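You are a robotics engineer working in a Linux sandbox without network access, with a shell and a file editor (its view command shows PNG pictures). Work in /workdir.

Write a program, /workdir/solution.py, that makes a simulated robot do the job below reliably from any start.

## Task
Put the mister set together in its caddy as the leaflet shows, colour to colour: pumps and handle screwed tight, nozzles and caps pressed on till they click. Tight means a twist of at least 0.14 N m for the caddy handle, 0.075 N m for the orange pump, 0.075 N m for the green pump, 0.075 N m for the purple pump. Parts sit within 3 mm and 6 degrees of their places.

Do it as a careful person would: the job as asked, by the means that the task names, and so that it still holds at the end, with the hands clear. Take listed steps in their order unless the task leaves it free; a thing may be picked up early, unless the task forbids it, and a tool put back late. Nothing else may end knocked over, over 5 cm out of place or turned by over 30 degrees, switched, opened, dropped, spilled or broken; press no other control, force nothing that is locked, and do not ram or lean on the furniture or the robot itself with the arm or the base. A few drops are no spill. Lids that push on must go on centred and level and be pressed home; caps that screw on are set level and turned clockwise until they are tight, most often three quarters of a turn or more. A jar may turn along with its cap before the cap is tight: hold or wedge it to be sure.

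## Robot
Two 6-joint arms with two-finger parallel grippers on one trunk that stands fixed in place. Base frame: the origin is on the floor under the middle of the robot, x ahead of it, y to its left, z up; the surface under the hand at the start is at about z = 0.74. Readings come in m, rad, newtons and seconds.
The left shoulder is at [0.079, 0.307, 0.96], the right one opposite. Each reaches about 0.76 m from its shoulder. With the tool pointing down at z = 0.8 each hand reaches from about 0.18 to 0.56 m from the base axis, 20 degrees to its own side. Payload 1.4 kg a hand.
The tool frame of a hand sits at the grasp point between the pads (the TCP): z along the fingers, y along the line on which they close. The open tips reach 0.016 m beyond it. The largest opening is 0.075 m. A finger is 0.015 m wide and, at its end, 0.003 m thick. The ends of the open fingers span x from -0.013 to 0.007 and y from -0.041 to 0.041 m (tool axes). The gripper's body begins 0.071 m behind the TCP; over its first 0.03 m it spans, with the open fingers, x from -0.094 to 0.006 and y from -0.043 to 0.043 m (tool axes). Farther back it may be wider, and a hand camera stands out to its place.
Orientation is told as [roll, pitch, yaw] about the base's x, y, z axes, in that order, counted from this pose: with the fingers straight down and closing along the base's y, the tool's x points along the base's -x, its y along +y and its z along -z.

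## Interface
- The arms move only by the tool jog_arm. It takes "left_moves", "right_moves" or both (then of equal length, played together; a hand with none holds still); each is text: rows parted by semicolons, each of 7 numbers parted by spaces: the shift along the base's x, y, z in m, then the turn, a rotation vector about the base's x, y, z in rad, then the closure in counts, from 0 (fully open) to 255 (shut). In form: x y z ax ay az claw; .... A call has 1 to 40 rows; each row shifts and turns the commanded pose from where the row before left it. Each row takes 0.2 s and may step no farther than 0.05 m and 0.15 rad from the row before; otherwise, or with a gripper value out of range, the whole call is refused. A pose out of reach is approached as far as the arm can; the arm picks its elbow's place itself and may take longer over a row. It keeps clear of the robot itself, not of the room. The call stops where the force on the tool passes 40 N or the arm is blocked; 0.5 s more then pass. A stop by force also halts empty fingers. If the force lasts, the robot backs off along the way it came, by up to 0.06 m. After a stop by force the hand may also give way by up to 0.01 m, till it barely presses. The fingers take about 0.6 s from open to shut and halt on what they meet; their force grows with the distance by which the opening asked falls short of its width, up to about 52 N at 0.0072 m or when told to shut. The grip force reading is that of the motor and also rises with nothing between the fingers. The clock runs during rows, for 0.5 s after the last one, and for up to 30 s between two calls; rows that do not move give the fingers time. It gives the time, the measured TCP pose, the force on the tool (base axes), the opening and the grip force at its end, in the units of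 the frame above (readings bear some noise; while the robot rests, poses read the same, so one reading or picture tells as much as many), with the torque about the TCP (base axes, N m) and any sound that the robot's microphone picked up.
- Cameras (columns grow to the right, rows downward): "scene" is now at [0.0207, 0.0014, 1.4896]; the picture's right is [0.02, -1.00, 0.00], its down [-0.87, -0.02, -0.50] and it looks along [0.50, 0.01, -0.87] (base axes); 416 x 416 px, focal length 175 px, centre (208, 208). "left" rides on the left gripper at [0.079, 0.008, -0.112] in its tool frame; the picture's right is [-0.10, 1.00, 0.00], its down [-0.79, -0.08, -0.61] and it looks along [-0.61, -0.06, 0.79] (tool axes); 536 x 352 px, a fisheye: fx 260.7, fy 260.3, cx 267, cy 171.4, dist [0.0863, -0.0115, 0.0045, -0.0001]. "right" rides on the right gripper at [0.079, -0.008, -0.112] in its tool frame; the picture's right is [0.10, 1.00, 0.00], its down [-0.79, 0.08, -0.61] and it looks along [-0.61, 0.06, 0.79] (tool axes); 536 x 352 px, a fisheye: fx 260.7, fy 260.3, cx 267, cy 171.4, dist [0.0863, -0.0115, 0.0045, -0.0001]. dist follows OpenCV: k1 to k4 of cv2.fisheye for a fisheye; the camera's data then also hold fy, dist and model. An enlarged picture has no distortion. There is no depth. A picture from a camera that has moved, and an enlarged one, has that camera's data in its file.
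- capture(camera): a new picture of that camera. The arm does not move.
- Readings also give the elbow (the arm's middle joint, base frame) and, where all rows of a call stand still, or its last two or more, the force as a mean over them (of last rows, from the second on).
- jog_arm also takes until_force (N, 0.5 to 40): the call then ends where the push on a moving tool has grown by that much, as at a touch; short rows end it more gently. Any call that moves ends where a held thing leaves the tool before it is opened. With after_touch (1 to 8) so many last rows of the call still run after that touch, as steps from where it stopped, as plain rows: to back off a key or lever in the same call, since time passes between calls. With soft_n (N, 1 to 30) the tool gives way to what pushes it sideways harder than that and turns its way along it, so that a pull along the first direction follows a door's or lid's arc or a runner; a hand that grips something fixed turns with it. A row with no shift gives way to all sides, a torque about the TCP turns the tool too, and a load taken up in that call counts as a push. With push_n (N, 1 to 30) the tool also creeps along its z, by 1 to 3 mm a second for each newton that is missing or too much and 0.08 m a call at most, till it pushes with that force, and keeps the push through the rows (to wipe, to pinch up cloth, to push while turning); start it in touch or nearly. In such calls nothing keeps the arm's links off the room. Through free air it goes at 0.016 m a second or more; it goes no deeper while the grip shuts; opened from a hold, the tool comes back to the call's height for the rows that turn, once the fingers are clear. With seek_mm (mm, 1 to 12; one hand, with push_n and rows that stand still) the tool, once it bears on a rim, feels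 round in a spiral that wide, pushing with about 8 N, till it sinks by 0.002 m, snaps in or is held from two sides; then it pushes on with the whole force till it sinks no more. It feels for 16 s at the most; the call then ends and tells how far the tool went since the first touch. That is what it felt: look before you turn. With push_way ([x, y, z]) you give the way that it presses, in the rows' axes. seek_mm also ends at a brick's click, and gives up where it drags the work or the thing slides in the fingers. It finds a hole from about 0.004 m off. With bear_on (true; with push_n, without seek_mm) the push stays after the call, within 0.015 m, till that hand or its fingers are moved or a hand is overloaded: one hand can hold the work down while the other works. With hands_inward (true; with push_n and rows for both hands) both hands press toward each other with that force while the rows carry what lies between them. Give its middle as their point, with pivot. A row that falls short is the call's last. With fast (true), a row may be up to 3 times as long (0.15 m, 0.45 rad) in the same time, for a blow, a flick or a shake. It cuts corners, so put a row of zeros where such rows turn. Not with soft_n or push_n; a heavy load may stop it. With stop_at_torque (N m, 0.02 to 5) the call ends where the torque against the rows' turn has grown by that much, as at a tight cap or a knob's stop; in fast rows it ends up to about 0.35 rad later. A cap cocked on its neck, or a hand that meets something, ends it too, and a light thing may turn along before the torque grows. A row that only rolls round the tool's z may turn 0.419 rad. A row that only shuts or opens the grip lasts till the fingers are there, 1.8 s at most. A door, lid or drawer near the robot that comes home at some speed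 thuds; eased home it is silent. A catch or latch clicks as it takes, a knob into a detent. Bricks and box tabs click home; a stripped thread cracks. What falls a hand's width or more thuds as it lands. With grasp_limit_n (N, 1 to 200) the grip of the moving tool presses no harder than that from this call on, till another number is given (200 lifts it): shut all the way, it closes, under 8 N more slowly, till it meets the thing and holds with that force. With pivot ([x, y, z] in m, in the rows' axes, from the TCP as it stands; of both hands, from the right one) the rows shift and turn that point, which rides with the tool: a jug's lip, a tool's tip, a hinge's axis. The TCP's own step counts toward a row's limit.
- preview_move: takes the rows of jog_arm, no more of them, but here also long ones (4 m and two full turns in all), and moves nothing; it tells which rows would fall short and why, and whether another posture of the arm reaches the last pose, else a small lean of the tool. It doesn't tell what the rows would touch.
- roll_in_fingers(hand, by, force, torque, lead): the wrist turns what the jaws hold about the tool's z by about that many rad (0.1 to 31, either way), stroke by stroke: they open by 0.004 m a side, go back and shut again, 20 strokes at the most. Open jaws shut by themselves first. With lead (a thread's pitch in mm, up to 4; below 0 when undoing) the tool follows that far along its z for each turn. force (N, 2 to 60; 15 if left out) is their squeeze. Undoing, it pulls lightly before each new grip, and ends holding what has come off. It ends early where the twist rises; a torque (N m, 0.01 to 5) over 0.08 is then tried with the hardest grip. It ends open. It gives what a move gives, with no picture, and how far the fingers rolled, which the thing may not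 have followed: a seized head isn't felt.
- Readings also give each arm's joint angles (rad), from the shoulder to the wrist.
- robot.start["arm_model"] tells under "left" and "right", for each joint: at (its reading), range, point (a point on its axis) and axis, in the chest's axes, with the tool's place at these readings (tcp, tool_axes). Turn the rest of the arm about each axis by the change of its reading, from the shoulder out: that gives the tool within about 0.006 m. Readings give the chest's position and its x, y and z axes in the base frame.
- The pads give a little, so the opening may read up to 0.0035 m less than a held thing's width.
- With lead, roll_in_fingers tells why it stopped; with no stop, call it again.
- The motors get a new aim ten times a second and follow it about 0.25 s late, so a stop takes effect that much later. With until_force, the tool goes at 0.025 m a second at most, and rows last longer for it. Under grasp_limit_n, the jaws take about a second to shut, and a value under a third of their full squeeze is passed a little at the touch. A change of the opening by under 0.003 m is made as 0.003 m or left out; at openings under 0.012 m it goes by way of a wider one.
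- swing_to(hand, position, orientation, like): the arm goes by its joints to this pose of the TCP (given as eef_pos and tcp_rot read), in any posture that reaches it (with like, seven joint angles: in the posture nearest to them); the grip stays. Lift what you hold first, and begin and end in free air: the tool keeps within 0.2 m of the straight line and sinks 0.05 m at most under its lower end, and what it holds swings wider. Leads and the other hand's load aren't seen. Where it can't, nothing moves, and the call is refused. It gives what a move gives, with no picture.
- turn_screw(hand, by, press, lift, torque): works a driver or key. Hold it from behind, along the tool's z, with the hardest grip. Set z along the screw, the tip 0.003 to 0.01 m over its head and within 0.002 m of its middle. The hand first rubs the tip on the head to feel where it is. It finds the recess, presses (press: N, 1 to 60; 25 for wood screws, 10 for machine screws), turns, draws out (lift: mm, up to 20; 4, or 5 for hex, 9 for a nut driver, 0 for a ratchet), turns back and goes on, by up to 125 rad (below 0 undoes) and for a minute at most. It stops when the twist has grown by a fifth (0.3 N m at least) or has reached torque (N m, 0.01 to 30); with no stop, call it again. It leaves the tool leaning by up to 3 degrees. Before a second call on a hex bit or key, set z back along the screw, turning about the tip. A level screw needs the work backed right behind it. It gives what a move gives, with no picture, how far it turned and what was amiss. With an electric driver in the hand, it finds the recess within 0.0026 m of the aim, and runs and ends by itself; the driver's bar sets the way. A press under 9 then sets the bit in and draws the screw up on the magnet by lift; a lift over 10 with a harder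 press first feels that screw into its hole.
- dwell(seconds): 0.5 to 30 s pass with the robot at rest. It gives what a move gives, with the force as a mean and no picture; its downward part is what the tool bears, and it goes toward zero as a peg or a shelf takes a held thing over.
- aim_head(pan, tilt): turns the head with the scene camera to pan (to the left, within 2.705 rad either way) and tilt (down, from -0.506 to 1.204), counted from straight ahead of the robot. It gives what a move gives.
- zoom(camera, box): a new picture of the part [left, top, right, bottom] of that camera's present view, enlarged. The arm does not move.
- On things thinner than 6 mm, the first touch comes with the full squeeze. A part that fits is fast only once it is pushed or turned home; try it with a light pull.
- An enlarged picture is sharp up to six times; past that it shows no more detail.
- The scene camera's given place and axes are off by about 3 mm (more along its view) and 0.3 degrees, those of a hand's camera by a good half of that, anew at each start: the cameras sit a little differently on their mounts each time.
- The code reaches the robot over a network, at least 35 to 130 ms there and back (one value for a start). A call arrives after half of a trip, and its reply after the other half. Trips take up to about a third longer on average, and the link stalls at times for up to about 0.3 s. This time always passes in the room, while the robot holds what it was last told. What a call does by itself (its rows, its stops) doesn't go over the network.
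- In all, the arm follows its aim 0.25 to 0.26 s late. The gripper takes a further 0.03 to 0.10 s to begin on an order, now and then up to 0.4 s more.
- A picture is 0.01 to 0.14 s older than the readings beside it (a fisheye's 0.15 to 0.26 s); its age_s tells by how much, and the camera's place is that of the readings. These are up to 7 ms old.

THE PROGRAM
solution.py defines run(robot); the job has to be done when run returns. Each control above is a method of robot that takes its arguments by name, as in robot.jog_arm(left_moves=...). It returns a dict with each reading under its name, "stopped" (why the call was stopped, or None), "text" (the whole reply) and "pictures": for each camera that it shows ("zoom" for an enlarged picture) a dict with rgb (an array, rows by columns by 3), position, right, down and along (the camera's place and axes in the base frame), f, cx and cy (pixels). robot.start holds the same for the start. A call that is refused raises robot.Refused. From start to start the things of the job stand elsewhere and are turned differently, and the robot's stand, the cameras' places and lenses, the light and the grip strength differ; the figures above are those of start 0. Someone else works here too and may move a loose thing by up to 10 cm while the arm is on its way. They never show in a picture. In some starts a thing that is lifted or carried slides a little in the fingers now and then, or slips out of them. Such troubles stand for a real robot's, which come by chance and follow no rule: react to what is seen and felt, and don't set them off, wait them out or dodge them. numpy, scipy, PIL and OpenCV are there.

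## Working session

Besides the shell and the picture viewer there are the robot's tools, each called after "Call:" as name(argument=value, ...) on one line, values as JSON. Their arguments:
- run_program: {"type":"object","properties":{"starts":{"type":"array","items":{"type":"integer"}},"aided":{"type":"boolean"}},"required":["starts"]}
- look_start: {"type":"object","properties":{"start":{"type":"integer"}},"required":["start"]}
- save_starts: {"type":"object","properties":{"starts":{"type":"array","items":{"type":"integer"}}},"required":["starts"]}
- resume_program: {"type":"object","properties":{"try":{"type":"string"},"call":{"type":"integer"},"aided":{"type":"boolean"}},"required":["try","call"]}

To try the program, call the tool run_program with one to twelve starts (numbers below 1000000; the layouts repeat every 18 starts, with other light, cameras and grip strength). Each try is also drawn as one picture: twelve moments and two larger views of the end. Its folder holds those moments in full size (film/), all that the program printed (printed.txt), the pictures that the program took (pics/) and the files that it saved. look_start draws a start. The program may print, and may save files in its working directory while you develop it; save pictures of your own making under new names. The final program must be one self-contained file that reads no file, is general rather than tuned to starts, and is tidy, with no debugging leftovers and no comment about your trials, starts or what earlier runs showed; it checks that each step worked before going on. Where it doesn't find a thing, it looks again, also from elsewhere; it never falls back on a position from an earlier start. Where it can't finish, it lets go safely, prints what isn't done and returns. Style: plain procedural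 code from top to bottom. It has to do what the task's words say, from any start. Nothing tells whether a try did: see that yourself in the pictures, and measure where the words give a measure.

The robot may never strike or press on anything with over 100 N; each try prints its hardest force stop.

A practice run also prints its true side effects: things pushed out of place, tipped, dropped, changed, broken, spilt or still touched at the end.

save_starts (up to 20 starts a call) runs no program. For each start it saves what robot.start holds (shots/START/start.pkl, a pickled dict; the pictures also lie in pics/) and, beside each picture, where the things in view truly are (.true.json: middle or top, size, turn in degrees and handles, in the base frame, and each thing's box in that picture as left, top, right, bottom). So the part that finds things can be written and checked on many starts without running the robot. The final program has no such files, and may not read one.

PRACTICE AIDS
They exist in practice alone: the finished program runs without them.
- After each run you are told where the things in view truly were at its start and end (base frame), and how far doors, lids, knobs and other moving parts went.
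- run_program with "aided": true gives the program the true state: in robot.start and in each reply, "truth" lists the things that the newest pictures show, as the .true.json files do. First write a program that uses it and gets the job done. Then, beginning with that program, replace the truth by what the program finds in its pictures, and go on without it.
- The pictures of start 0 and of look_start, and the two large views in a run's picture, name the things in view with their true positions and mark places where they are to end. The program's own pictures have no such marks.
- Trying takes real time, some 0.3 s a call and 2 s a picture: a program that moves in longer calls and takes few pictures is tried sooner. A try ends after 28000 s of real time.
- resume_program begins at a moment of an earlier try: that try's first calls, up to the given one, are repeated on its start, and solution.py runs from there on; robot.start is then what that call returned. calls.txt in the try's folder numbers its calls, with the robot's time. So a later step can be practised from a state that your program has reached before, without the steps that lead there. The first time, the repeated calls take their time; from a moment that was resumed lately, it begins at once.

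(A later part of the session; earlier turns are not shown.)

```bash
cd /workdir && cat src/p3_shapes.py src/p4_vision.py
```

```text
# ---------------------------------------------------------------- shapes

# Round parts, in mm: the profile as (height, radius), the rims that show as lines, the heights of the coloured
# stretch, and the tilts (degrees) at which the part can rest on the table, the usual one first.
SHAPES = {
    'bottle': dict(profile=[(0, 16.3), (1.7, 17.8), (63.5, 17.8), (68.4, 16.2), (72, 12), (72, 8.6), (81, 8.6), (83.7, 7.6)],
                   rims=[(83.7, 6.5)], coloured=(2, 68), tilts=(0, 90)),
    'cap': dict(profile=[(0, 13.45), (25.35, 13.45), (27.85, 12.55)], rims=[(0, 10.5)], coloured=(0, 28), tilts=(0, 90, 180)),
    'nozzle': dict(profile=[(0, 7.07), (13.1, 7.07), (13.7, 6.9)], rims=[], coloured=(0, 14), tilts=(0, 90, 180)),
    'pump': dict(profile=[(1, 1.5), (35.6, 1.5), (42.8, 3.9), (56, 3.9), (56, 13.45), (69.4, 13.45), (71, 13),
                          (71, 10.2), (78.4, 10.2), (78.4, 1.75), (86.9, 1.75)], rims=[], coloured=(56, 71), tilts=(90,)),
    'funnel': dict(profile=[(0, 3), (2, 4), (10.3, 4), (30.9, 18), (41, 18)], rims=[(41, 17)], coloured=(20, 41), tilts=(64, 180)),
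    'handle': dict(profile=[(0, 13), (1, 13), (7.9, 8.55), (13, 8.55), (13, 3.95), (116.9, 3.95), (116.9, 8.6), (122.5, 14),
                            (139.3, 14), (141.5, 12.8)], rims=[], coloured=(120, 141), tilts=(0, 89.5, 180)),
}
for _shape in SHAPES.values():
    _shape.update(profile=np.array(_shape['profile']) * MM, rims=np.array(_shape['rims']).reshape(-1, 2) * MM,
                  coloured=np.array(_shape['coloured']) * MM, tilts=np.radians(_shape['tilts']))
    _shape['height'], _shape['radius'] = _shape['profile'].max(0)

# Other things are sets of boxes, each with its middle and its half size.
BLOCKS = {kind: np.array(boxes).reshape(-1, 2, 3) * MM for kind, boxes in {
    'caddy': [(0, 0, 13, 76, 76, 13), (0, 0, 33, 3, 3, 7.5)],
    'rack': [(0, 0, 4, 40, 115, 4), (0, 0, 66, 23, 115, 4), (0, -109.5, 35, 23, 5.5, 27), (0, 109.5, 35, 23, 5.5, 27)],
    'leaflet': [(40, 0, 152, 40, 210, 152)]}.items()}
CADDY_HALF, CADDY_TOP = 76 * MM, 26 * MM
SOCKETS = {'orange': (39 * MM, 39 * MM), 'green': (39 * MM, -39 * MM), 'purple': (-39 * MM, -39 * MM)}
FUNNEL_HOLE = (-39 * MM, 39 * MM)
RING_RADIUS, RING_TOP, HOLE_RADIUS = 25.4 * MM, CADDY_TOP + 0.6 * MM, 4.9 * MM
DISC_RADIUS, DISC_TOP = 14 * MM, CADDY_TOP + 2.4 * MM
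RACK_HOLES, FUNNEL_IN_RACK = np.array([-78, -26, 26, 78]) * MM, 53 * MM
LEAFLET_LEAN = 0.5
LEAFLET_COLUMNS, LEAFLET_ROWS = np.array([-201, -67, 67, 201]) * MM, np.array([0, 96, 185, 273]) * MM
CORNERS = np.array(list(itertools.product((-1, 1), repeat=3)))

FINGER_TIP = 16 * MM
# A finger's section at heights above the grasp point: its back and front along the tool's x, and its thickness.
FINGER = np.array([(-16, -12, 4, 3), (0, -26, 5, 5), (12, -38, 5, 7), (48, -85, 6, 20), (66, -90, 6, 26)]) * MM


def new_thing(kind, pose, colour=None, boxes=None):
    """A loose thing, with the middle and the radius of a ball that holds it."""
    boxes = BLOCKS.get(kind, boxes)
    if boxes is None:
        middle, extent = UP * SHAPES[kind]['height'] / 2, np.hypot(SHAPES[kind]['height'] / 2, SHAPES[kind]['radius'])
    else:
        low, high = (boxes[:, 0] - boxes[:, 1]).min(0), (boxes[:, 0] + boxes[:, 1]).max(0)
        middle, extent = (low + high) / 2, length(high - low) / 2
    return dict(kind=kind, pose=pose, colour=colour, boxes=boxes, middle=middle, extent=extent, state='loose')


def middle_of(thing):
    return apply(thing['pose'], thing['middle'])


def others_than(*names):
    return [thing for name, thing in things.items() if name not in names]


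def distance_to(thing, points):
    """Roughly the distance from points to a thing; below zero inside it."""
    local = apply(inverse(thing['pose']), points)
    if thing['boxes'] is not None:
        out = np.abs(local[..., None, :] - thing['boxes'][:, 0]) - thing['boxes'][:, 1]
        return (length(np.maximum(out, 0)) + np.minimum(out.max(-1), 0)).min(-1)
    profile = SHAPES[thing['kind']]['profile']
    z, r = local[..., 2], length(local[..., :2])
    best = np.full(z.shape, np.inf)
    for (z0, r0), (z1, r1) in zip(profile, profile[1:]):
        if z1 > z0:
            across, along = r - np.interp(z, [z0, z1], [r0, r1]), np.maximum(z0 - z, z - z1)
            best = np.minimum(best, np.where(along > 0, np.hypot(np.maximum(across, 0), along), across))
    return best


def behind_fingers(hand, eye, points):
    """Which points the hand's fingers hide, or nearly hide, from its camera."""
    to_tool = inverse(tool_now(hand))
    eye, points = apply(to_tool, eye), apply(to_tool, points)
    heights = np.arange(-FINGER_TIP - MM, 66 * MM, 1.5 * MM)
    share = (-heights - eye[2]) / np.maximum(points[:, 2:] - eye[2], 1e-6)
    x, y = (eye[i] + share * (points[:, i:i + 1] - eye[i]) for i in (0, 1))
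    back, front, thick = (np.interp(heights, FINGER[:, 0], FINGER[:, i]) for i in (1, 2, 3))
    out = np.abs(y) - arms[hand]['width'] / 2
    return ((share < 1) & (x > back - MM) & (x < front + MM) & (out > -0.8 * MM) & (out < thick + 2 * MM)).any(1)


def ring(centre, radius, spacing):
    """Points on a level circle, and its tangents."""
    angle = np.linspace(0, 2 * np.pi, max(12, int(2 * np.pi * radius / spacing)), endpoint=False)
    out = np.c_[np.cos(angle), np.sin(angle), 0 * angle]
    return centre + radius * out, np.cross(UP, out)


def stroke(a, b, spacing):
    """Points on a straight stretch, and its tangents."""
    count = max(1, int(length(b - a) / spacing))
    return a + (np.arange(count)[:, None] + 0.5) / count * (b - a), np.tile(unit(b - a), (count, 1))


def block_lines(kind, spacing):
    """The lines by which a block is known."""
    if kind == 'leaflet':
        lines = [stroke(np.array([0, y, 0.01]), np.array([0, y, LEAFLET_ROWS[-1]]), 3 * spacing) for y in LEAFLET_COLUMNS]
        return lines + [stroke(np.array([0, -0.2, z]), np.array([0, 0.2, z]), 3 * spacing) for z in LEAFLET_ROWS]
    if kind == 'rack':
        edges = [(a, b) for a, b in itertools.combinations(CORNERS, 2) if (a != b).sum() == 1 and max(a[2], b[2]) > 0]
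        lines = [stroke(middle + a * half, middle + b * half, 2 * spacing) for middle, half in BLOCKS[kind][:2] for a, b in edges]
        return lines + [ring([0, y, 70 * MM], 5 * MM, spacing) for y in RACK_HOLES]
    side = np.array([[CADDY_HALF, -0.8 * CADDY_HALF, CADDY_TOP], [CADDY_HALF, 0.8 * CADDY_HALF, CADDY_TOP]])
    lines = [stroke(*apply(turn(UP * quarter * np.pi / 2), side), 2 * spacing) for quarter in range(4)]
    lines += [ring([*place, RING_TOP], RING_RADIUS, spacing) for place in SOCKETS.values()]
    return lines + [ring([*FUNNEL_HOLE, CADDY_TOP], HOLE_RADIUS, spacing), ring(UP * DISC_TOP, DISC_RADIUS, spacing)]


def outline(kind, eye, spacing):
    """Points and tangents of the lines that a thing shows to an eye, all in the thing's own frame."""
    if kind in BLOCKS:
        return [np.vstack(column) for column in zip(*block_lines(kind, spacing))]
    profile = SHAPES[kind]['profile']
    lines = [ring(UP * z, r, spacing) for z, r in SHAPES[kind]['rims']]
    closed = np.vstack([[0, 0], profile, [profile[-1, 0], 0]])
    for before, (z, r), after in zip(closed, closed[1:], closed[2:]):
        points, tangents = ring(UP * z, r, spacing)
        sight = eye - points
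        facing = [(sight * (np.cross(tangents, UP) * dz - UP * dr)).sum(1) > 0 for dz, dr in ((z, r) - before, after - (z, r))]
        keep = facing[0] != facing[1]
        lines.append((points[keep], tangents[keep]))
    for (z0, r0), (z1, r1) in zip(profile, profile[1:]):
        if z1 - z0 > 1.5 * MM:
            cosine = (r0 + (r1 - r0) / (z1 - z0) * (eye[2] - z0)) / max(length(eye[:2]), 1e-6)
            for side in (-1, 1) if abs(cosine) < 1 else ():
                out = level(heading(eye) + side * np.arccos(cosine))
                lines.append(stroke(out * r0 + UP * z0, out * r1 + UP * z1, spacing))
    return [np.vstack(column) for column in zip(*lines)]


# ---------------------------------------------------------------- pictures and fitting shapes to them

SIGHT_STEPS = np.r_[np.arange(1.2, 30, 1.2), np.arange(30, 180, 3.0), np.arange(180, 400, 10.0)] * MM


def camera_pose(picture):
    pose = shift(picture['position'])
    pose[:3, :3] = Rotation.from_matrix(np.array([picture['right'], picture['down'], picture['along']]).T).as_matrix()
    return pose


def camera_now(camera):
    if camera == 'scene':
        return world['scene fix'] @ camera_pose(world['lens']['scene'])
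    return tool_now(camera) @ arms[camera]['mount'] @ nudge(arms[camera]['errors'][18:24])


def project(view, points):
    local = apply(view['to camera'], points)
    return local[..., :2] / np.maximum(local[..., 2:], 1e-3) * view['f'] + view['centre']


def rays(view, pixels):
    pixels = (np.asarray(pixels, float) - view['centre']) / view['f']
    return np.concatenate([pixels, np.ones_like(pixels[..., :1])], -1) @ view['to camera'][:3, :3]


def on_level(view, pixels, height):
    """Where the rays through pixels meet a level plane."""
    ray = rays(view, pixels)
    return view['eye'] + ray * ((height - view['eye'][2]) / np.minimum(ray[..., 2:], -1e-3))


def in_picture(view, pixels, border=3):
    return (pixels > border).all(-1) & (pixels < np.array(view['rgb'].shape[1::-1]) - 1 - border).all(-1)


def with_shades(view):
    """Add a smoothed picture, and its logarithmic hue and brightness, whose steps count alike in light and shade."""
    view['smooth'] = cv2.GaussianBlur(view['rgb'].astype(np.float32), (0, 0), 0.9)
    shades = np.log(view['smooth'] + 12)
    grey = shades.mean(2, keepdims=True)
    view['shades'], view['blurred'] = np.dstack([2.5 * (shades - grey), grey]), {}
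    return view


def look(camera, point, radius):
    """An enlarged picture of the ball of this radius round a point."""
    lens = world['lens'][camera]
    local = apply(inverse(camera_now(camera)), point)
    off_axis = angle_between(local, UP)
    if camera == 'scene':
        bend, half = np.tan(min(off_axis, 1.2)), radius / max(local[2], 0.1) * lens['f']
    else:
        bend = off_axis * (1 + sum(k * off_axis ** (2 * i + 2) for i, k in enumerate(lens['dist'])))
        half = np.arctan(radius / length(local)) * lens['f']
    size = np.array(lens['rgb'].shape[1::-1])
    half = np.clip(half, 30, size[1] / 2)
    middle = np.clip(unit(local[:2]) * bend * lens['f'] + [lens['cx'], lens['cy']], half, size - half)
    box = [int(v) for v in np.r_[middle - half, middle + half]]
    picture = world['robot'].zoom(camera=camera, box=box)['pictures']['zoom']
    pose = camera_now(camera)
    return with_shades({'camera': camera, 'rgb': picture['rgb'], 'f': picture['f'], 'eye': pose[:3, 3],
                        'centre': np.array([picture['cx'], picture['cy']]) - 0.5, 'to camera': inverse(pose)})


def hidden(view, points, solids, margin):
    """Which points lie behind one of the solids or behind the camera's own fingers."""
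    ways = unit(view['eye'] - points)
    out = np.zeros(len(points), bool)
    for solid in solids:
        near = ~out & (length(np.cross(middle_of(solid) - points, ways)) < solid['extent'] + margin)
        if near.any():
            out[near] = (distance_to(solid, points[near, None] + ways[near, None] * SIGHT_STEPS[:, None]) < margin).any(1)
    if view['camera'] != 'scene':
        out |= behind_fingers(view['camera'], view['eye'], points)
    return out


def visible_lines(view, pieces, pose, others):
    """The lines that a rigid group of pieces (kind, pose in the group) shows at a pose, in the group's frame."""
    spacing = 6 * length(pose[:3, 3] - view['eye']) / view['f']
    points, tangents = [], []
    for kind, inner in pieces:
        local, tangent = outline(kind, apply(inverse(pose @ inner), view['eye']), spacing)
        points.append(apply(inner, local))
        tangents.append(tangent @ inner[:3, :3].T)
    points, tangents = np.vstack(points), np.vstack(tangents)
    placed = apply(pose, points)
    keep = in_picture(view, project(view, placed))
    own = [new_thing(kind, pose @ inner) for kind, inner in pieces]
    keep[keep] = ~hidden(view, placed[keep], own, -0.15 * MM)
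    keep[keep] = ~hidden(view, placed[keep], others, max(1.0 * MM, spacing / 3))
    return points[keep], tangents[keep]


def pixels_and_normals(view, pose, points, tangents):
    pixels = project(view, apply(pose, points))
    along = unit(project(view, apply(pose, points + 1e-4 * tangents)) - pixels)
    return pixels, np.c_[along[:, 1], -along[:, 0]]


def sample(image, pixels):
    pixels = pixels.astype(np.float32)
    return cv2.remap(image, pixels[..., 0], pixels[..., 1], cv2.INTER_LINEAR, borderMode=cv2.BORDER_REPLICATE)


def find_edges(view, pixels, normals, reach):
    """For each pixel, how far along its normal the clearest edge lies, and whether there is one."""
    offsets = np.arange(-reach - 1.5, reach + 1.6, 0.5)
    colours = sample(view['smooth'], pixels[:, None] + offsets[:, None] * normals[:, None])
    steps = (colours[:, 4:] - colours[:, :-4]) / (colours.mean(1, keepdims=True) + 12)
    grey = steps.mean(2, keepdims=True)
    change = np.hypot(2.5 * length(steps - grey), grey[..., 0])
    before, middle, after, offsets = change[:, :-2], change[:, 1:-1], change[:, 2:], offsets[3:-3]
    peaks = middle * (middle >= before) * (middle >= after)
    pick = np.arange(len(pixels)), np.argmax(peaks * np.exp(-0.5 * (offsets / reach) ** 2), 1)
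    bend = np.minimum(before[pick] - 2 * middle[pick] + after[pick], -1e-9)
    return offsets[pick[1]] + 0.25 * np.clip((before[pick] - after[pick]) / bend, -1, 1), peaks[pick] > 0.05


def best_slide(view, pixels, normals, reach):
    """The shift in the picture, within reach, that lays lines on the most edges."""
    step = max(1, round(reach / 12))
    if step not in view['blurred']:
        view['blurred'][step] = cv2.GaussianBlur(view['shades'], (0, 0), step)
    shades = view['blurred'][step]
    slides = np.array([s for s in itertools.product(np.arange(-reach, reach + step, step), repeat=2) if np.hypot(*s) <= reach])
    thin = max(1, len(pixels) // 80)
    spots, across = pixels[::thin] + slides[:, None], normals[::thin] * 1.5 * step
    change = length(sample(shades, spots + across) - sample(shades, spots - across))
    score = np.tanh(change / 0.3).mean(1) * (1 - 0.15 * (length(slides) / reach) ** 2)
    return slides[np.argmax(score)]


def fit(view, pieces, pose, frame, spread, reach, others=()):
    """Fit a group of pieces to a picture's edges, starting within reach of a pose.

    The group may shift along and turn about the axes of frame, by about spread. Gives the pose, the share of its
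    lines that lie on edges, and the covariance of the six changes.
    """
    spread = np.asarray(spread, float)
    to_frame = inverse(frame) @ pose
    points, tangents = visible_lines(view, pieces, pose, others)
    if len(points) < 15:
        return pose, 0.0, np.diag(spread ** 2)
    pixels, normals = pixels_and_normals(view, pose, points, tangents)
    slide = best_slide(view, pixels, normals, max(3.0, reach * view['f'] / length(pose[:3, 3] - view['eye'])))
    change = np.zeros(6)
    for search in (None, 12, 9, 7, 5, 4, 3, 2.5, 2.5):
        now = frame @ nudge(change * spread) @ to_frame
        if search in (12, 7, 3):
            points, tangents = visible_lines(view, pieces, now, others)
            if len(points) < 15:
                return pose, 0.0, np.diag(spread ** 2)
        pixels, normals = pixels_and_normals(view, now, points, tangents)
        found, good = (normals @ slide, np.ones(len(points), bool)) if search is None else find_edges(view, pixels, normals, search)
        edges = pixels + found[:, None] * normals
        for _ in range(3):
            trials = [frame @ nudge((change + 1e-3 * e) * spread) @ to_frame for e in np.vstack([np.zeros(6), np.eye(6)])]
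            gaps = np.array([((project(view, apply(trial, points)) - edges) * normals).sum(1) for trial in trials])
            slope = (gaps[1:] - gaps[0]).T / 1e-3
            weight = good / (1 + (gaps[0] / (0.35 * (search or 100))) ** 2) * min(1.0, 60 / len(points))
            information = slope.T @ (slope * weight[:, None]) + np.eye(6)
            change = change - np.linalg.solve(information, slope.T @ (weight * gaps[0]) + change)
    share = float(np.mean(good & (np.abs(gaps[0]) < 1.5)))
    return frame @ nudge(change * spread) @ to_frame, share, inverse(information) * np.outer(spread, spread)
```

```bash
cd /workdir && cat src/p5_calibration.py src/p6_planning.py
```

```text
# ---------------------------------------------------------------- calibration on the caddy

# Usual size and spread of an arm's errors, in mm and mrad.
USUAL_ERRORS, ERROR_SPREAD = np.array([
    [(0, 12), (0, 10), (0, 10), (0, 30), (0, 30), (0, 40)],                 # offset of each joint
    [(0, 0.01), (0.5, 0.3), (0.3, 0.3), (7, 3), (11, 5), (0, 0.01)],        # sag for each N m
    [(2.5, 0.3), (0.2, 0.2), (0, 0.2), (0.2, 0.2), (0.7, 0.3), (0.9, 0.3)],  # play
    [(0, 1.6), (0, 1.6), (0, 1.8), (0, 2.5), (0, 2.5), (0, 2.5)],           # the camera's mount
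    [(0, 5), (0, 4), (0, 2), (0, 4), (-14, 5), (0, 0.01)],                  # the arm's base
]).reshape(-1, 2).T / 1000
VIEW_SCATTER = np.diag(np.r_[np.full(3, 0.25 * MM), np.full(3, 0.0012)] ** 2)


def start_up(robot):
    start = robot.start
    for store in (world, arms, things):
        store.clear()
    world.update({'robot': robot, 'lens': dict(start['pictures']), 'scene fix': np.eye(4), 'table': 0.74, 'upset': False,
                  'facing': turn(UP * heading(start['pictures']['scene']['along']))})
    for hand in HANDS:
        arms[hand] = build_arm(start, hand)
        arms[hand].update(errors=USUAL_ERRORS.copy(), slack=np.zeros(6), band=FRICTION_BAND.copy(), bias=np.zeros(6),
                          claw=0, load=None, mount=inverse(read_pose(start, hand)) @ camera_pose(start['pictures'][hand]))
    take_reading(start)
    for arm in arms.values():
        arm['aim'], arm['command'] = arm['q'].copy(), chain(arm, arm['q'])[0]


def standing_at(place, height):
    return shift([place[0], place[1], height]) @ turn(UP * place[2])


def set_caddy(pose):
    """Put the caddy, and all that has been set into it, at a pose."""
    motion = pose @ inverse(things['caddy']['pose'])
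    for name, thing in things.items():
        if name == 'caddy' or thing['state'] in ('started', 'set'):
            thing['pose'] = motion @ thing['pose']


def note_sighting(hand, view, pose, covariance):
    """Keep the caddy's pose as a hand's camera saw it; the covariance is about the middle of its top."""
    arm = arms[hand]
    world['sightings'].append(dict(hand=hand, q=arm['q'], slack=arm['slack'], seen=view['to camera'] @ pose @ shift(UP * CADDY_TOP),
                                   weight=np.linalg.cholesky(inverse(covariance + VIEW_SCATTER)).T))


def calibrate():
    """Find both arms' errors, the table's height and the caddy's place that best explain all sightings."""
    caddy, count = things['caddy']['pose'], len(USUAL_ERRORS)
    groups = []
    for k, hand in enumerate(HANDS):
        own = [s for s in world['sightings'] if s['hand'] == hand]
        if own:
            groups.append((k, arms[hand], {key: np.array([s[key] for s in own]) for key in own[0]}))

    def unpack(x):
        place = np.r_[caddy[:2, 3], heading(caddy[:, 0])] + x[-3:] * [0.02, 0.02, 0.2]
        return USUAL_ERRORS + x[:-4].reshape(2, count) * ERROR_SPREAD, standing_at(place, 0.74 + x[-4] * 3 * MM)

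    def misfit(x):
        errors, pose = unpack(x)
        out = [x]
        for k, arm, seen in groups:
            tools = tool_at(HANDS[k], seen['q'], seen['slack'], errors[k])
            gap = six_of(inverse(pose @ shift(UP * CADDY_TOP)) @ tools @ arm['mount'] @ nudge(errors[k, 18:24]) @ seen['seen'])
            gap = np.einsum('nij,nj->ni', seen['weight'], gap)
            out.append((gap / (1 + (length(gap)[:, None] / 6) ** 2) ** 0.25).ravel())
        return np.concatenate(out)

    guess = np.ravel([(arms[hand]['errors'] - USUAL_ERRORS) / ERROR_SPREAD for hand in HANDS])
    errors, pose = unpack(least_squares(misfit, np.r_[guess, (caddy[2, 3] - 0.74) / (3 * MM), 0, 0, 0], max_nfev=15, ftol=1e-4).x)
    for hand, own in zip(HANDS, errors):
        arms[hand]['errors'] = own
    world['table'] = pose[2, 3]
    set_caddy(pose)


def fit_caddy(view, reach):
    pose = things['caddy']['pose']
    return fit(view, [('caddy', np.eye(4))], pose, pose @ shift(UP * CADDY_TOP), [0.02] * 3 + [0.06] * 3, reach, others_than('caddy'))


# ---------------------------------------------------------------- keeping clear of things

# The robot's plate, its arms' bases and its camera pole, as rounded boxes: low corner, high corner, rounding.
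ROBOT_BODY = [((-0.2, -0.43, 0.79), (0.16, 0.43, 0.851), 0.01), ((0, 0, 0), (0, 0, 1.5), 0.04),
              ((0.06, 0.3, 0.8), (0.074, 0.3, 0.96), 0.056), ((0.06, -0.3, 0.8), (0.074, -0.3, 0.96), 0.056)]


def hand_balls(width):
    """The gripper and its camera as balls (x, y, z, radius) in the tool's frame."""
    balls = []
    for height in np.array([-14.5, -10, -5, 1, 8, 16, 25, 35, 46, 57]) * MM:
        back, front, thick = (np.interp(height, FINGER[:, 0], FINGER[:, i]) for i in (1, 2, 3))
        for x in np.linspace(back + thick / 2, front - thick / 2, int((front - back) / max(thick, 5 * MM)) + 2):
            balls += [(x, side * (width + thick) / 2, -height, thick / 2) for side in (-1, 1)]
    balls += [(x, y, -0.079, 0.015) for x in np.linspace(-0.082, -0.006, 5) for y in np.linspace(-0.032, 0.032, 4)]
    balls += [(-0.045, 0, -height, 0.032) for height in (0.11, 0.135, 0.16, 0.185)]
    balls += [(x, 0.1 * x * side, -0.124, 0.007) for x in np.linspace(0, 0.065, 6) for side in (-1, 1)]
    balls += [(0.085, side * 0.008, -0.122, 0.017) for side in (-1, 1)]
    balls = np.array(balls)
    balls[:, 3] += 0.03 * (FINGER_TIP - balls[:, 2])
    return balls


def load_balls(kind, hold):
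    """A held part as small balls in the tool's frame."""
    profile = SHAPES[kind]['profile']
    marks = np.vstack([np.linspace(a, b, int(length(b - a) / 0.008) + 2) for a, b in zip(profile, profile[1:])])
    points = np.vstack([ring(UP * z, r, 1.0)[0][::1 if r > 0.005 else 3] for z, r in marks])
    return np.c_[apply(hold, points), np.zeros(len(points))]


def clearance(hand, q, balls, skip=(), floor=0.0):
    """For each set of motor angles, the least gap from the arm and the balls to the things and to a floor at the table."""
    arm = arms[hand]
    q = np.atleast_2d(q)
    tools, (_, joints, axes) = tool_at(hand, q), chain(arm, q)
    outward = unit(joints[:, 4] - joints[:, 5] - ((joints[:, 4] - joints[:, 5]) * axes[:, 5]).sum(1)[:, None] * axes[:, 5])
    links = [joints[:, 4] + 0.028 * outward] + [joints[:, 3] + s * (joints[:, 2] - joints[:, 3]) for s in (0, 0.2, 0.4)]
    centres = np.concatenate([balls[:, :3] @ tools[:, :3, :3].transpose(0, 2, 1) + tools[:, None, :3, 3], np.stack(links, 1)], 1)
    radii = np.broadcast_to(np.r_[balls[:, 3], np.full(len(links), 0.042)], centres.shape[:2])
    gaps = np.minimum(centres[..., 2] - radii - world['table'] - floor, 0.06)
    for low, high, radius in ROBOT_BODY:
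        outside = length(np.maximum(np.maximum(low - centres, centres - high), 0)) - radius - radii
        gaps = np.minimum(gaps, 3 * outside)
    for name, thing in things.items():
        if name not in skip and name != arm['load']:
            near = length(centres - middle_of(thing)) - radii < thing['extent'] + 0.06
            gaps[near] = np.minimum(gaps[near], distance_to(thing, centres[near]) - radii[near])
    return gaps.min(1)


def balls_now(hand):
    arm = arms[hand]
    balls = hand_balls(arm['width'])
    return np.vstack([balls, load_balls(things[arm['load']]['kind'], arm['hold'])]) if arm['load'] else balls


def raised(hand, q, angle):
    """The angles with the shoulder drawn back, which lifts the hand anywhere in the arm's reach."""
    limits = arms[hand]['range']
    return np.clip(q + angle * np.array([0, -1, 0, 1, 0, 0]), np.minimum(limits[:, 0] + 0.05, q), np.maximum(limits[:, 1] - 0.05, q))


def travel(hand, goal, margin=0.025, pace=1.0):
    """Go to motor angles by the lowest of some arched ways that stays high and keeps a margin from everything."""
    start, balls = arms[hand]['q'], balls_now(hand)
    ends = clearance(hand, [start, goal], balls)
    cruise = world['table'] + (0.095 if 'handle' in things else 0.16)
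    best = (-np.inf, -np.inf, None)
    for lifts in sorted(itertools.product((0, 0.08, 0.18, 0.3, 0.45, 0.65), repeat=2), key=sum):
        corners = [start, raised(hand, start, lifts[0]), raised(hand, goal, lifts[1]), goal]
        path = np.vstack([np.linspace(a, b, int(np.abs(b - a).max() / 0.05) + 2) for a, b in zip(corners, corners[1:])])
        tools = tool_at(hand, path)
        gone, to_go = (length(tools[:, :3, 3] - tools[end, :3, 3]) for end in (0, -1))
        lowest = (tools[:, 2, :3] @ balls[:, :3].T).min(1) + tools[:, 2, 3]
        height = (lowest - np.minimum(cruise, np.minimum(lowest[0] + 0.4 * gone, lowest[-1] + 0.4 * to_go))).min()
        spare = (clearance(hand, path, balls) - np.minimum(margin, np.minimum(ends[0] + 0.15 * gone, ends[1] + 0.15 * to_go))).min()
        best = max(best, (min(spare, -0.002), min(height, -0.008), corners[1:]), key=lambda way: way[:2])
        if best[:2] == (-0.002, -0.008):
            break
    if best[0] < -0.6 * margin:
        raise Trouble('no clear way for the %s arm' % hand)
    return follow(hand, best[2], pace)


def park(hand):
    """Fold an arm out to its side, clear of the other arm and of the scene camera's view."""
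    aside = heading(world['facing'][:, 0]) * (1 if hand == 'left' else -1)
    parked = np.array([-1.4 - max(aside, 0), 0.0, 1.6, 1.42, np.pi / 2, 0.0])
    if np.abs(parked - arms[hand]['q']).max() > 0.1:
        travel(hand, parked, 0.04)


def take_turn(hand):
    park(HANDS[1 - HANDS.index(hand)])


def viewpoint(hand, point, yaw, tilt, distance, lean=0.0):
    """The tool pose whose camera sees a point at a distance, just clear of the fingertips."""
    pose = turn(level(yaw) * lean) @ tool_pose([0, 0, 0], yaw, tilt)
    camera = pose @ arms[hand]['mount']
    return shift(point - apply(camera, unit(np.array([0, -0.33, 1])) * distance)) @ pose


def azimuth_from(hand, point):
    return heading(point - arms[hand]['point'][0])


def viewpoints(hand, point, distances, margin):
    """Motor angles from which a hand's camera sees a point, and where the camera then is."""
    poses = np.array([viewpoint(hand, point, azimuth_from(hand, point) + yaw, tilt, distance, lean) for yaw, tilt, distance, lean in
                      itertools.product(np.linspace(-1.5, 1.5, 7), (-0.25, 0, 0.25, 0.5), distances, (-0.4, 0, 0.4))])
    options, room = motor_angles(hand, poses)
    usable = (room > 0.1) & (clearance(hand, options, hand_balls(FULL_OPENING)) > margin)
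    return options[usable], (poses[usable] @ arms[hand]['mount'])[:, :3, 3]


def look_from(hand, q, point, radius):
    take_turn(hand)
    open_to(hand, FULL_OPENING)
    travel(hand, q, 0.04)
    rest(hand)
    return look(hand, point, radius)


def sight_caddy(hand, count):
    """Look at the caddy from postures that differ as much as they can, and calibrate on what is seen."""
    top = apply(things['caddy']['pose'], UP * CADDY_TOP)
    options, eyes = viewpoints(hand, top, (0.24, 0.3), 0.045)
    taken, reach, good = [np.zeros(6)], 0.035, 0
    while good < count and len(taken) <= min(len(options), good + 4):
        novelty = length((options[:, None] - np.array(taken)) * [1, 1, 1, 1, 1.5, 0.5]).min(1)
        taken.append(options[np.argmax(novelty * unit(eyes - top)[:, 2] ** (100 * reach))])
        view = look_from(hand, taken[-1], top, 0.11 + reach)
        pose, share, covariance = fit_caddy(view, reach)
        if share > 0.7:
            note_sighting(hand, view, pose, covariance)
            calibrate()
            good, reach = good + 1, max(reach * 0.6, 0.008)
    if good < min(count - 2, len(options)):
        raise Trouble('the %s camera does not find the caddy' % hand)
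```

```bash
cd /workdir && cat src/p7_survey.py
```

```text
# ---------------------------------------------------------------- finding things in a picture

AREA = np.array([[0.17, -0.52], [0.88, 0.52]])  # ahead and to the left, as the head faces at the start
TILE = 76
# For each colour, against the table's white: the range of hue, the least chroma and the most brightness.
TINTS = {'orange': (0.35, 0.95, 0.25, 1), 'green': (2.15, 2.95, 0.16, 1), 'purple': (-1.4, -0.65, 0.16, 1),
         'wood': (0.95, 1.5, 0.2, 1), 'brown': (0.1, 0.95, 0.1, -0.5), 'steel': (-4, 4, 0, -0.3)}
# The parts in the order in which they are put in, with their kinds and colours.
PARTS = {'funnel': ('funnel', 'steel'),
         **{'%s %s' % (colour, kind): (kind, colour) for kind in ('bottle', 'pump', 'nozzle', 'cap') for colour in COLOURS},
         'handle': ('handle', 'brown')}


def overview():
    """One sharp picture of the work area, pieced together from enlarged pictures of the scene camera."""
    lens, pose = world['lens']['scene'], camera_now('scene')
    whole = {'to camera': inverse(pose), 'f': lens['f'], 'centre': np.array([lens['cx'], lens['cy']])}
    corners = list(itertools.product(*AREA.T, (world['table'], world['table'] + 0.06)))
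    corners = project(whole, apply(world['facing'], corners))
    size = np.array(lens['rgb'].shape[1::-1])
    counts = np.minimum(np.ceil(np.ptp(corners, axis=0) / TILE), size // TILE).astype(int)
    first = np.clip((corners.min(0) + corners.max(0) - counts * TILE) / 2, 0, size - counts * TILE).astype(int)
    tiles = [[world['robot'].zoom(camera='scene', box=[int(v) for v in (left, top, left + TILE, top + TILE)])['pictures']['zoom']
              for left in first[0] + TILE * np.arange(counts[0])] for top in first[1] + TILE * np.arange(counts[1])]
    corner = tiles[0][0]
    return with_shades({'camera': 'scene', 'rgb': np.vstack([np.hstack([tile['rgb'] for tile in row]) for row in tiles]),
                        'f': corner['f'], 'centre': np.array([corner['cx'], corner['cy']]) - 0.5,
                        'eye': pose[:3, 3], 'to camera': inverse(pose)})


def tint(view, colour):
    """Which pixels have a colour. The brightest quarter of the picture is taken for the white of the table."""
    if 'tints' not in view:
        some = view['smooth'][::4, ::4].reshape(-1, 3)
        white = np.median(some[some.sum(1) >= np.percentile(some.sum(1), 75)], axis=0)
        shades = np.log((view['smooth'] + 4) / (white + 4))
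        warm, yellow = shades[..., 0] - shades[..., 1], shades[..., 1] - shades[..., 2]
        hue, chroma, bright = np.arctan2(yellow, warm), np.hypot(warm, yellow), shades.mean(2)
        view['tints'] = {name: ((hue > low) & (hue < high) & (chroma > least) & (bright < most)).astype(np.float32)
                         for name, (low, high, least, most) in TINTS.items()}
        view['tints']['steel'] *= chroma < 0.25
        view['tints']['orange'] += view['tints']['wood'] * (view['smooth'][..., 0] > 245)  # glare turns orange yellow
    return view['tints'][colour]


def in_area(points):
    local = apply(inverse(world['facing']), points)[..., :2]
    return ((local > AREA[0]) & (local < AREA[1])).all(-1)


def table_grid(spacing):
    ahead, left = np.meshgrid(*(np.arange(low, high, spacing) for low, high in AREA.T))
    return apply(world['facing'], np.c_[ahead.ravel(), left.ravel(), np.full(ahead.size, world['table'])])


def colour_marks(kind):
    """Points on a block with the colour that they have (weight 1) or lack (weight -1)."""
    if kind == 'caddy':
        marks = [(colour, ring([*place, RING_TOP], 22 * MM, 0.012)[0], 1) for colour, place in SOCKETS.items()]
        return marks + [('wood', np.vstack([ring([*FUNNEL_HOLE, CADDY_TOP], r, 1)[0] for r in (0.014, 0.028)]), 1)]
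    if kind == 'rack':
        along = np.linspace(-0.105, 0.105, 8)
        return [('wood', np.array([(x, y, z) for y in along for x, z in ((-0.034, 0.008), (-0.016, 0.07), (0.016, 0.07))]), 1),
                ('wood', np.array([(x, y, z) for y in along for x, z in ((-0.052, 0), (0.036, 0.07))]), -1)]
    pictures = [(0, y, z) for y in (-0.112, -0.136, -0.16) for z in (0.022, 0.05, 0.078)] + [(0, y, 0.032) for y in (-0.02, 0, 0.02)]
    paper = [(0, y, z) for y in (-0.19, -0.08, -0.05, 0.06) for z in (0.02, 0.05, 0.08)]
    return [('wood', np.array(pictures), 1), ('wood', np.array(paper), -1)]


def find_block(view, kind, spots, yaws):
    """The pose near one of the spots and yaws at which a block best shows in a picture, and how well it shows."""
    others = [thing for thing in others_than(kind) if thing['state'] == 'loose']
    for thing in others:
        spots = spots[distance_to(thing, spots + UP * 0.005) > 0.03]
    lean = turn([0, LEAFLET_LEAN if kind == 'leaflet' else 0, 0])
    scores = np.zeros((len(yaws), len(spots)))
    for colour, points, weight in colour_marks(kind):
        blurred = cv2.GaussianBlur(tint(view, colour), (0, 0), 2.5)
        for k, yaw in enumerate(yaws):
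            scores[k] += weight * sample(blurred, project(view, spots[:, None] + apply(turn(UP * yaw) @ lean, points))).mean(1)
    best = (0.0, None)
    for _ in range(8):
        k, j = np.unravel_index(np.argmax(scores), scores.shape)
        scores[np.ix_(np.cos(yaws - yaws[k]) > 0.99, length(spots - spots[j]) < 0.02)] = -1
        frame = shift(spots[j]) @ turn(UP * yaws[k])
        solids = others_than(kind) if kind != 'caddy' else others + carried_by_caddy(frame)
        pose, share, _ = fit(view, [(kind, np.eye(4))], frame @ lean, frame, [0.01, 0.01, 0, 0, 0, 0.1], 0.01, solids)
        if share > best[0]:
            best = (share, pose)
    return best


def carried_by_caddy(pose):
    """The parts that have been set, as they would stand with the caddy at a pose."""
    return [dict(thing, pose=pose @ inverse(things['caddy']['pose']) @ thing['pose'])
            for thing in things.values() if thing['state'] != 'loose']


def at_rest(kind, point, yaw, tilt):
    """The pose of a part that rests on a level top, with the middle of its coloured stretch over a point of that top."""
    z, r = SHAPES[kind]['profile'].T
    pose = turn(UP * yaw) @ turn([0, tilt, 0])
    over = apply(pose, UP * SHAPES[kind]['coloured'].mean()) * [1, 1, 0]
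    return shift(point - over + UP * (r * np.sin(tilt) - z * np.cos(tilt)).max()) @ pose


def fit_resting(view, name, pose, reach):
    """Fit a part that rests on something to a picture. Gives its pose, and how well its lines and colour show."""
    kind, colour = PARTS[name]
    low, high = SHAPES[kind]['coloured']
    frame = shift(apply(pose, UP * (low + high) / 2)) @ turn(UP * heading(pose[:, 2]))
    spread = [reach, reach] + ([2 * MM, 0, 0.05, 0.3] if is_lying(pose) else [1 * MM, 0.003, 0.003, 0])
    pose, share, _ = fit(view, [(kind, np.eye(4))], pose, frame, spread, reach, others_than(name))
    inner = apply(pose, np.vstack([ring(UP * z, 0.6 * SHAPES[kind]['radius'], 1)[0] for z in np.linspace(low, high, 7)[1:-1]]))
    inner = inner[in_picture(view, project(view, inner)) & ~hidden(view, inner, others_than(name), MM)]
    if len(inner) < 10:
        return pose, 0.0
    coloured = sample(tint(view, colour), project(view, inner)[None]).mean()
    across = unit(np.cross(pose[:3, 2], view['eye'] - frame[:3, 3])) * (SHAPES[kind]['radius'] + 4 * MM)
    beside = apply(pose, np.outer(np.linspace(low, high, 7), UP)) + np.array([across, -across])[:, None]
    spills = sample(tint(view, colour), project(view, beside)).mean() * (kind != 'funnel')
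    return pose, share * min(1.0, coloured / 0.6) * min(1.0, 0.7 + len(inner) / 150) * (1 - 0.5 * spills)


def blobs(view, name, height):
    """Where the clearest patches of a part's colour and size lie, taken to be at a height, that nothing known explains."""
    kind, colour = PARTS[name]
    middle = on_level(view, np.array(view['rgb'].shape[1::-1]) / 2, height)
    size = SHAPES[kind]['radius'] * view['f'] / apply(view['to camera'], middle)[2]
    mask = cv2.resize(tint(view, colour), None, fx=0.5, fy=0.5, interpolation=cv2.INTER_AREA)
    strength = cv2.GaussianBlur(mask, (0, 0), 0.3 * size) - cv2.GaussianBlur(mask, (0, 0), 0.8 * size)
    window = np.ones((int(size / 2) * 2 + 1,) * 2, np.uint8)
    rows, columns = np.nonzero((strength >= cv2.dilate(strength, window)) & (strength > 0.12))
    points = on_level(view, 2 * np.c_[columns, rows][np.argsort(-strength[rows, columns])] + 0.5, height)
    points = points[in_area(points)]
    return points[~hidden(view, points, others_than(name), 0.0)][:5]


def guesses(view, name):
    """Poses from which to fit a part: as it usually rests and, once something has gone wrong, as it may have fallen."""
    kind = PARTS[name][0]
    poses = []
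    if kind == 'funnel' and 'rack' in things:
        poses = [things['rack']['pose'] @ shift([0, y, FUNNEL_IN_RACK]) for y in RACK_HOLES]
    for tilt in SHAPES[kind]['tilts'][:None if world['upset'] else 1 - bool(poses)]:
        height = apply(at_rest(kind, UP * world['table'], 0, tilt), UP * SHAPES[kind]['coloured'].mean())[2]
        for point in blobs(view, name, height):
            point[2] = world['table']
            poses += [at_rest(kind, point, yaw, tilt) for yaw in (np.arange(0, 6.28, 0.35) if np.sin(tilt) > 0.5 else [0])]
    return poses


def find_part(view, name, poses):
    """Of some rough poses, the one from which a part best fits a picture without standing in something else."""
    best = (0.0, None)
    for pose in poses:
        pose, score = fit_resting(view, name, pose, 0.8 * SHAPES[PARTS[name][0]]['radius'])
        if score > best[0]:
            axis = apply(pose, np.outer(np.linspace(*SHAPES[PARTS[name][0]]['coloured'], 3), UP))
            if all(distance_to(other, axis).min() > 2 * MM for other in others_than(name)):
                best = (score, pose)
    return best


def find_parts(view, names):
    """Add those of the named parts that a picture shows, the clearest first."""
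    tried = {}
    for needed in (0.82, 0.7, 0.6) if view['camera'] != 'scene' else (0.82, 0.72):
        for name in sorted(names, key=lambda name: -SHAPES[PARTS[name][0]]['radius']):
            if name not in things:
                if name not in tried or tried[name][0] != len(things):
                    tried[name] = (len(things), *find_part(view, name, guesses(view, name)))
                _, score, pose = tried[name]
                if score > needed:
                    things[name] = new_thing(PARTS[name][0], pose, PARTS[name][1])
                    say('  found', name, '%.2f' % score, pose[:3, 3] * 1000, pose[:3, 2])


def find_clutter(view):
    """Take patches of colour that nothing known explains for low boxes."""
    mask = cv2.morphologyEx(sum(tint(view, colour) for colour in COLOURS), cv2.MORPH_OPEN, np.ones((5, 5), np.uint8))
    count, labels, stats, _ = cv2.connectedComponentsWithStats((mask[::3, ::3] > 0).astype(np.uint8))
    for label in range(1, count):
        if 30 < stats[label, cv2.CC_STAT_AREA] < 1000:
            points = on_level(view, 3 * np.argwhere(labels == label)[:, ::-1], world['table'] + 0.012)
            points = points[~hidden(view, points, things.values(), 3 * MM)]
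            if len(points) > 30:
                middle, size, angle = cv2.minAreaRect(points[:, :2].astype(np.float32))
                boxes = np.array([[(0, 0, 0.01), (size[0] / 2, size[1] / 2, 0.01)]])
                things['clutter %d' % label] = new_thing('clutter', standing_at([*middle, np.radians(angle)], world['table']), None, boxes)


def find_blocks(view):
    """Find the caddy, the rack and the leaflet, unless they still are where they were."""
    facing = heading(world['facing'][:, 0])
    spots = table_grid(0.008)
    spots = spots[in_picture(view, project(view, spots))]
    wooden = sample(cv2.GaussianBlur(tint(view, 'wood'), (0, 0), 12), project(view, spots + UP * 0.02)[None])[0] > 0.15
    for kind, where, yaws, needed in (('caddy', spots[wooden], np.arange(0, 6.28, 0.14), 0.65),
                                      ('rack', spots[wooden], facing + np.arange(-1.57, 1.57, 0.07), 0.5),
                                      ('leaflet', spots, facing + np.arange(-0.7, 0.7, 0.07), 0.45)):
        share = 0.0
        if kind in things:
            pose = things[kind]['pose']
            pose, share, _ = fit(view, [(kind, np.eye(4))], pose, shift(pose[:3, 3]), [0.01, 0.01, 0, 0, 0, 0.1], 0.01, others_than(kind))
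        if share < needed + 0.1 and len(where):
            share, pose = max((share, pose if share else None), find_block(view, kind, where, yaws), key=lambda found: found[0])
        say('  block', kind, '%.2f' % share)
        if share > needed and kind == 'caddy' and kind in things:
            set_caddy(pose)
        elif share > needed:
            things[kind] = new_thing(kind, pose)
    if 'caddy' not in things:
        raise Trouble('the caddy is not to be seen')


def drop_the_gone(view):
    """Forget loose parts that a picture should show but does not, and follow those that have shifted."""
    for name in [name for name in PARTS if name in things and things[name]['state'] == 'loose']:
        thing = things[name]
        axis = apply(thing['pose'], np.outer(np.linspace(*SHAPES[thing['kind']]['coloured'], 5), UP))
        if in_picture(view, project(view, axis)).all() and not hidden(view, axis, others_than(name), 3 * MM).any():
            pose, score = fit_resting(view, name, thing['pose'], 8 * MM)
            if score < 0.55 and not thing.get('out of sight'):
                del things[name]
            elif score > 0.8 and length(pose[:3, 3] - thing['pose'][:3, 3]) > 8 * MM:
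                thing['pose'] = pose


# ---------------------------------------------------------------- surveying the table

def missing():
    return [name for name in PARTS if name not in things]


def field():
    """The outline of the stretch on which the things of the job stand, and which therefore is table."""
    feet = [middle_of(thing)[None, :2] for name, thing in things.items() if name in PARTS and thing['state'] != 'held']
    feet += [apply(things[kind]['pose'], CORNERS * BLOCKS[kind][0, 1])[:, :2] for kind in ('caddy', 'rack') if kind in things]
    world['feet'] = cv2.convexHull(np.vstack([world.get('feet', feet[0]), *feet]).astype(np.float32))[:, 0]
    return world['feet']


def outside_field(points):
    outline_points = field()
    return np.array([-cv2.pointPolygonTest(outline_points, (float(x), float(y)), True) for x, y, _ in points])


def look_onto(points, weights, radius):
    """A picture from the hand's camera that can best see some points."""
    middle = np.average(points, 0, weights)
    best = (0.0, None, None)
    for hand in HANDS:
        for q, eye in zip(*viewpoints(hand, middle, (0.22, 0.3, 0.38), 0.03)):
            clear = ~hidden({'camera': 'scene', 'eye': eye}, points, [t for t in things.values() if t['boxes'] is not None
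                                                                      or distance_to(t, middle) > 0.005], 2 * MM)
            score = (weights @ clear) * (1 + unit(eye - middle)[2]) / np.sqrt(length(eye - middle)) / (1 + 0.05 * q[5] ** 2)
            if score > best[0]:
                best = (score, hand, q)
    return look_from(best[1], best[2], middle, radius) if best[0] else None


def behind_arms(view, points):
    """Which points the robot's arms hide from the scene camera."""
    joints = [np.vstack([arm['point'][0], chain(arm, arm['q'])[1]]) for arm in arms.values()]
    links = np.vstack([np.linspace(own[:-1], own[1:], 8).reshape(-1, 3) for own in joints])
    return (length(np.cross(links - view['eye'], unit(points - view['eye'])[:, None])) < 0.06).any(1)


def unexplained(view, colour):
    """Points on the table at which a picture shows a colour that no known thing accounts for."""
    pixels = 4 * np.argwhere(cv2.erode(tint(view, colour), np.ones((3, 3), np.uint8))[::4, ::4] > 0)[:, ::-1]
    points = on_level(view, pixels, world['table'] + 0.012)
    points = points[in_area(points)]
    return points[~hidden(view, points, [t for t in things.values() if t['colour'] == colour or t['kind'] in ('caddy', 'leaflet')], 4 * MM)]


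def hiding_places(view, name):
    """Points at which a part that a picture does not show may be, and how likely each is."""
    kind, colour = PARTS[name]
    points = table_grid(0.012)
    points[:, 2] = apply(at_rest(kind, points[0], 0, SHAPES[kind]['tilts'][0]), UP * SHAPES[kind]['coloured'].mean())[2]
    points = points[hidden(view, points, others_than('leaflet'), -1 * MM) | behind_arms(view, points)
                    | ~in_picture(view, project(view, points))]
    points = points[np.min([distance_to(thing, points) for thing in things.values()], axis=0) > 3 * MM]
    weights = np.exp(-np.maximum(outside_field(points), 0) / 0.08)
    traces = unexplained(view, colour)
    traces = traces[outside_field(traces) < 0.03]
    traces = traces[::len(traces) // 200 + 1]
    return np.vstack([points, traces]), np.r_[weights, np.full(len(traces), min(5.0, 60 / (len(traces) + 1)))]


def hunt(name, points, weights, count):
    """Look for a part with the hands' cameras, at the likeliest points first."""
    for _ in range(count):
        if name in things or not len(points):
            return
        near = length(points[:, None] - points[weights > 0.2 * weights.max()]) < 0.07
        near = near[:, np.argmax(weights @ near)]
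        view = look_onto(points[near], weights[near], 0.13)
        if view:
            sought = missing()
            find_parts(view, sought)
            for found in set(sought) & set(things):
                things[found].update({'out of sight': True, 'seen closely': True})
            weights = weights * np.where(in_picture(view, project(view, points), 20) & ~hidden(view, points, things.values(), MM), 0.02, 1)
        weights[near] *= 0.4


def look_closely(name):
    """Tell from close by which way a lying part points."""
    thing = things[name]
    low, high = SHAPES[thing['kind']]['coloured']
    middle = apply(thing['pose'], UP * (low + high) / 2)
    points = np.vstack([middle, ring(middle, 0.02, 1)[0]])
    view = look_onto(points, np.r_[6.0, np.ones(len(points) - 1)], 0.09)
    del things[name]
    if view:
        find_parts(view, [name] + missing())
    if name not in things:
        raise Trouble('the %s is not where it seemed to be' % name)
    things[name].update({'out of sight': thing.get('out of sight'), 'seen closely': True})


def survey(names, count):
    """Bring the map of the table up to date, and look from elsewhere for those of the named parts that do not show."""
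    for hand in HANDS:
        park(hand)
    view = overview()
    for name in [name for name in things if name.startswith('clutter')]:
        del things[name]
    find_blocks(view)
    drop_the_gone(view)
    find_parts(view, missing())
    for name, places in [(name, hiding_places(view, name)) for name in names if name not in things]:
        hunt(name, *places, count)
    find_clutter(view)


def get_ready():
    """Map the table, calibrate both arms on the caddy, and bring the scene camera into line with them."""
    world.update({'sightings': [], 'scene fix': np.eye(4), 'table': 0.74})
    world.pop('feet', None)
    things.clear()
    survey([], 0)
    seen = things['caddy']['pose']
    for hand in HANDS:
        sight_caddy(hand, 8)
    park(HANDS[-1])
    seen, share, _ = fit(look('scene', seen[:3, 3], 0.15), [('caddy', np.eye(4))], seen, seen, [0.02, 0.02, 0, 0, 0, 0.1], 0.02,
                         others_than('caddy'))
    if share < 0.6:
        raise Trouble('the caddy has moved')
    world['scene fix'] = things['caddy']['pose'] @ inverse(seen)
    for thing in others_than('caddy'):
        thing['pose'] = world['scene fix'] @ thing['pose']
    survey(PARTS, 3)
```

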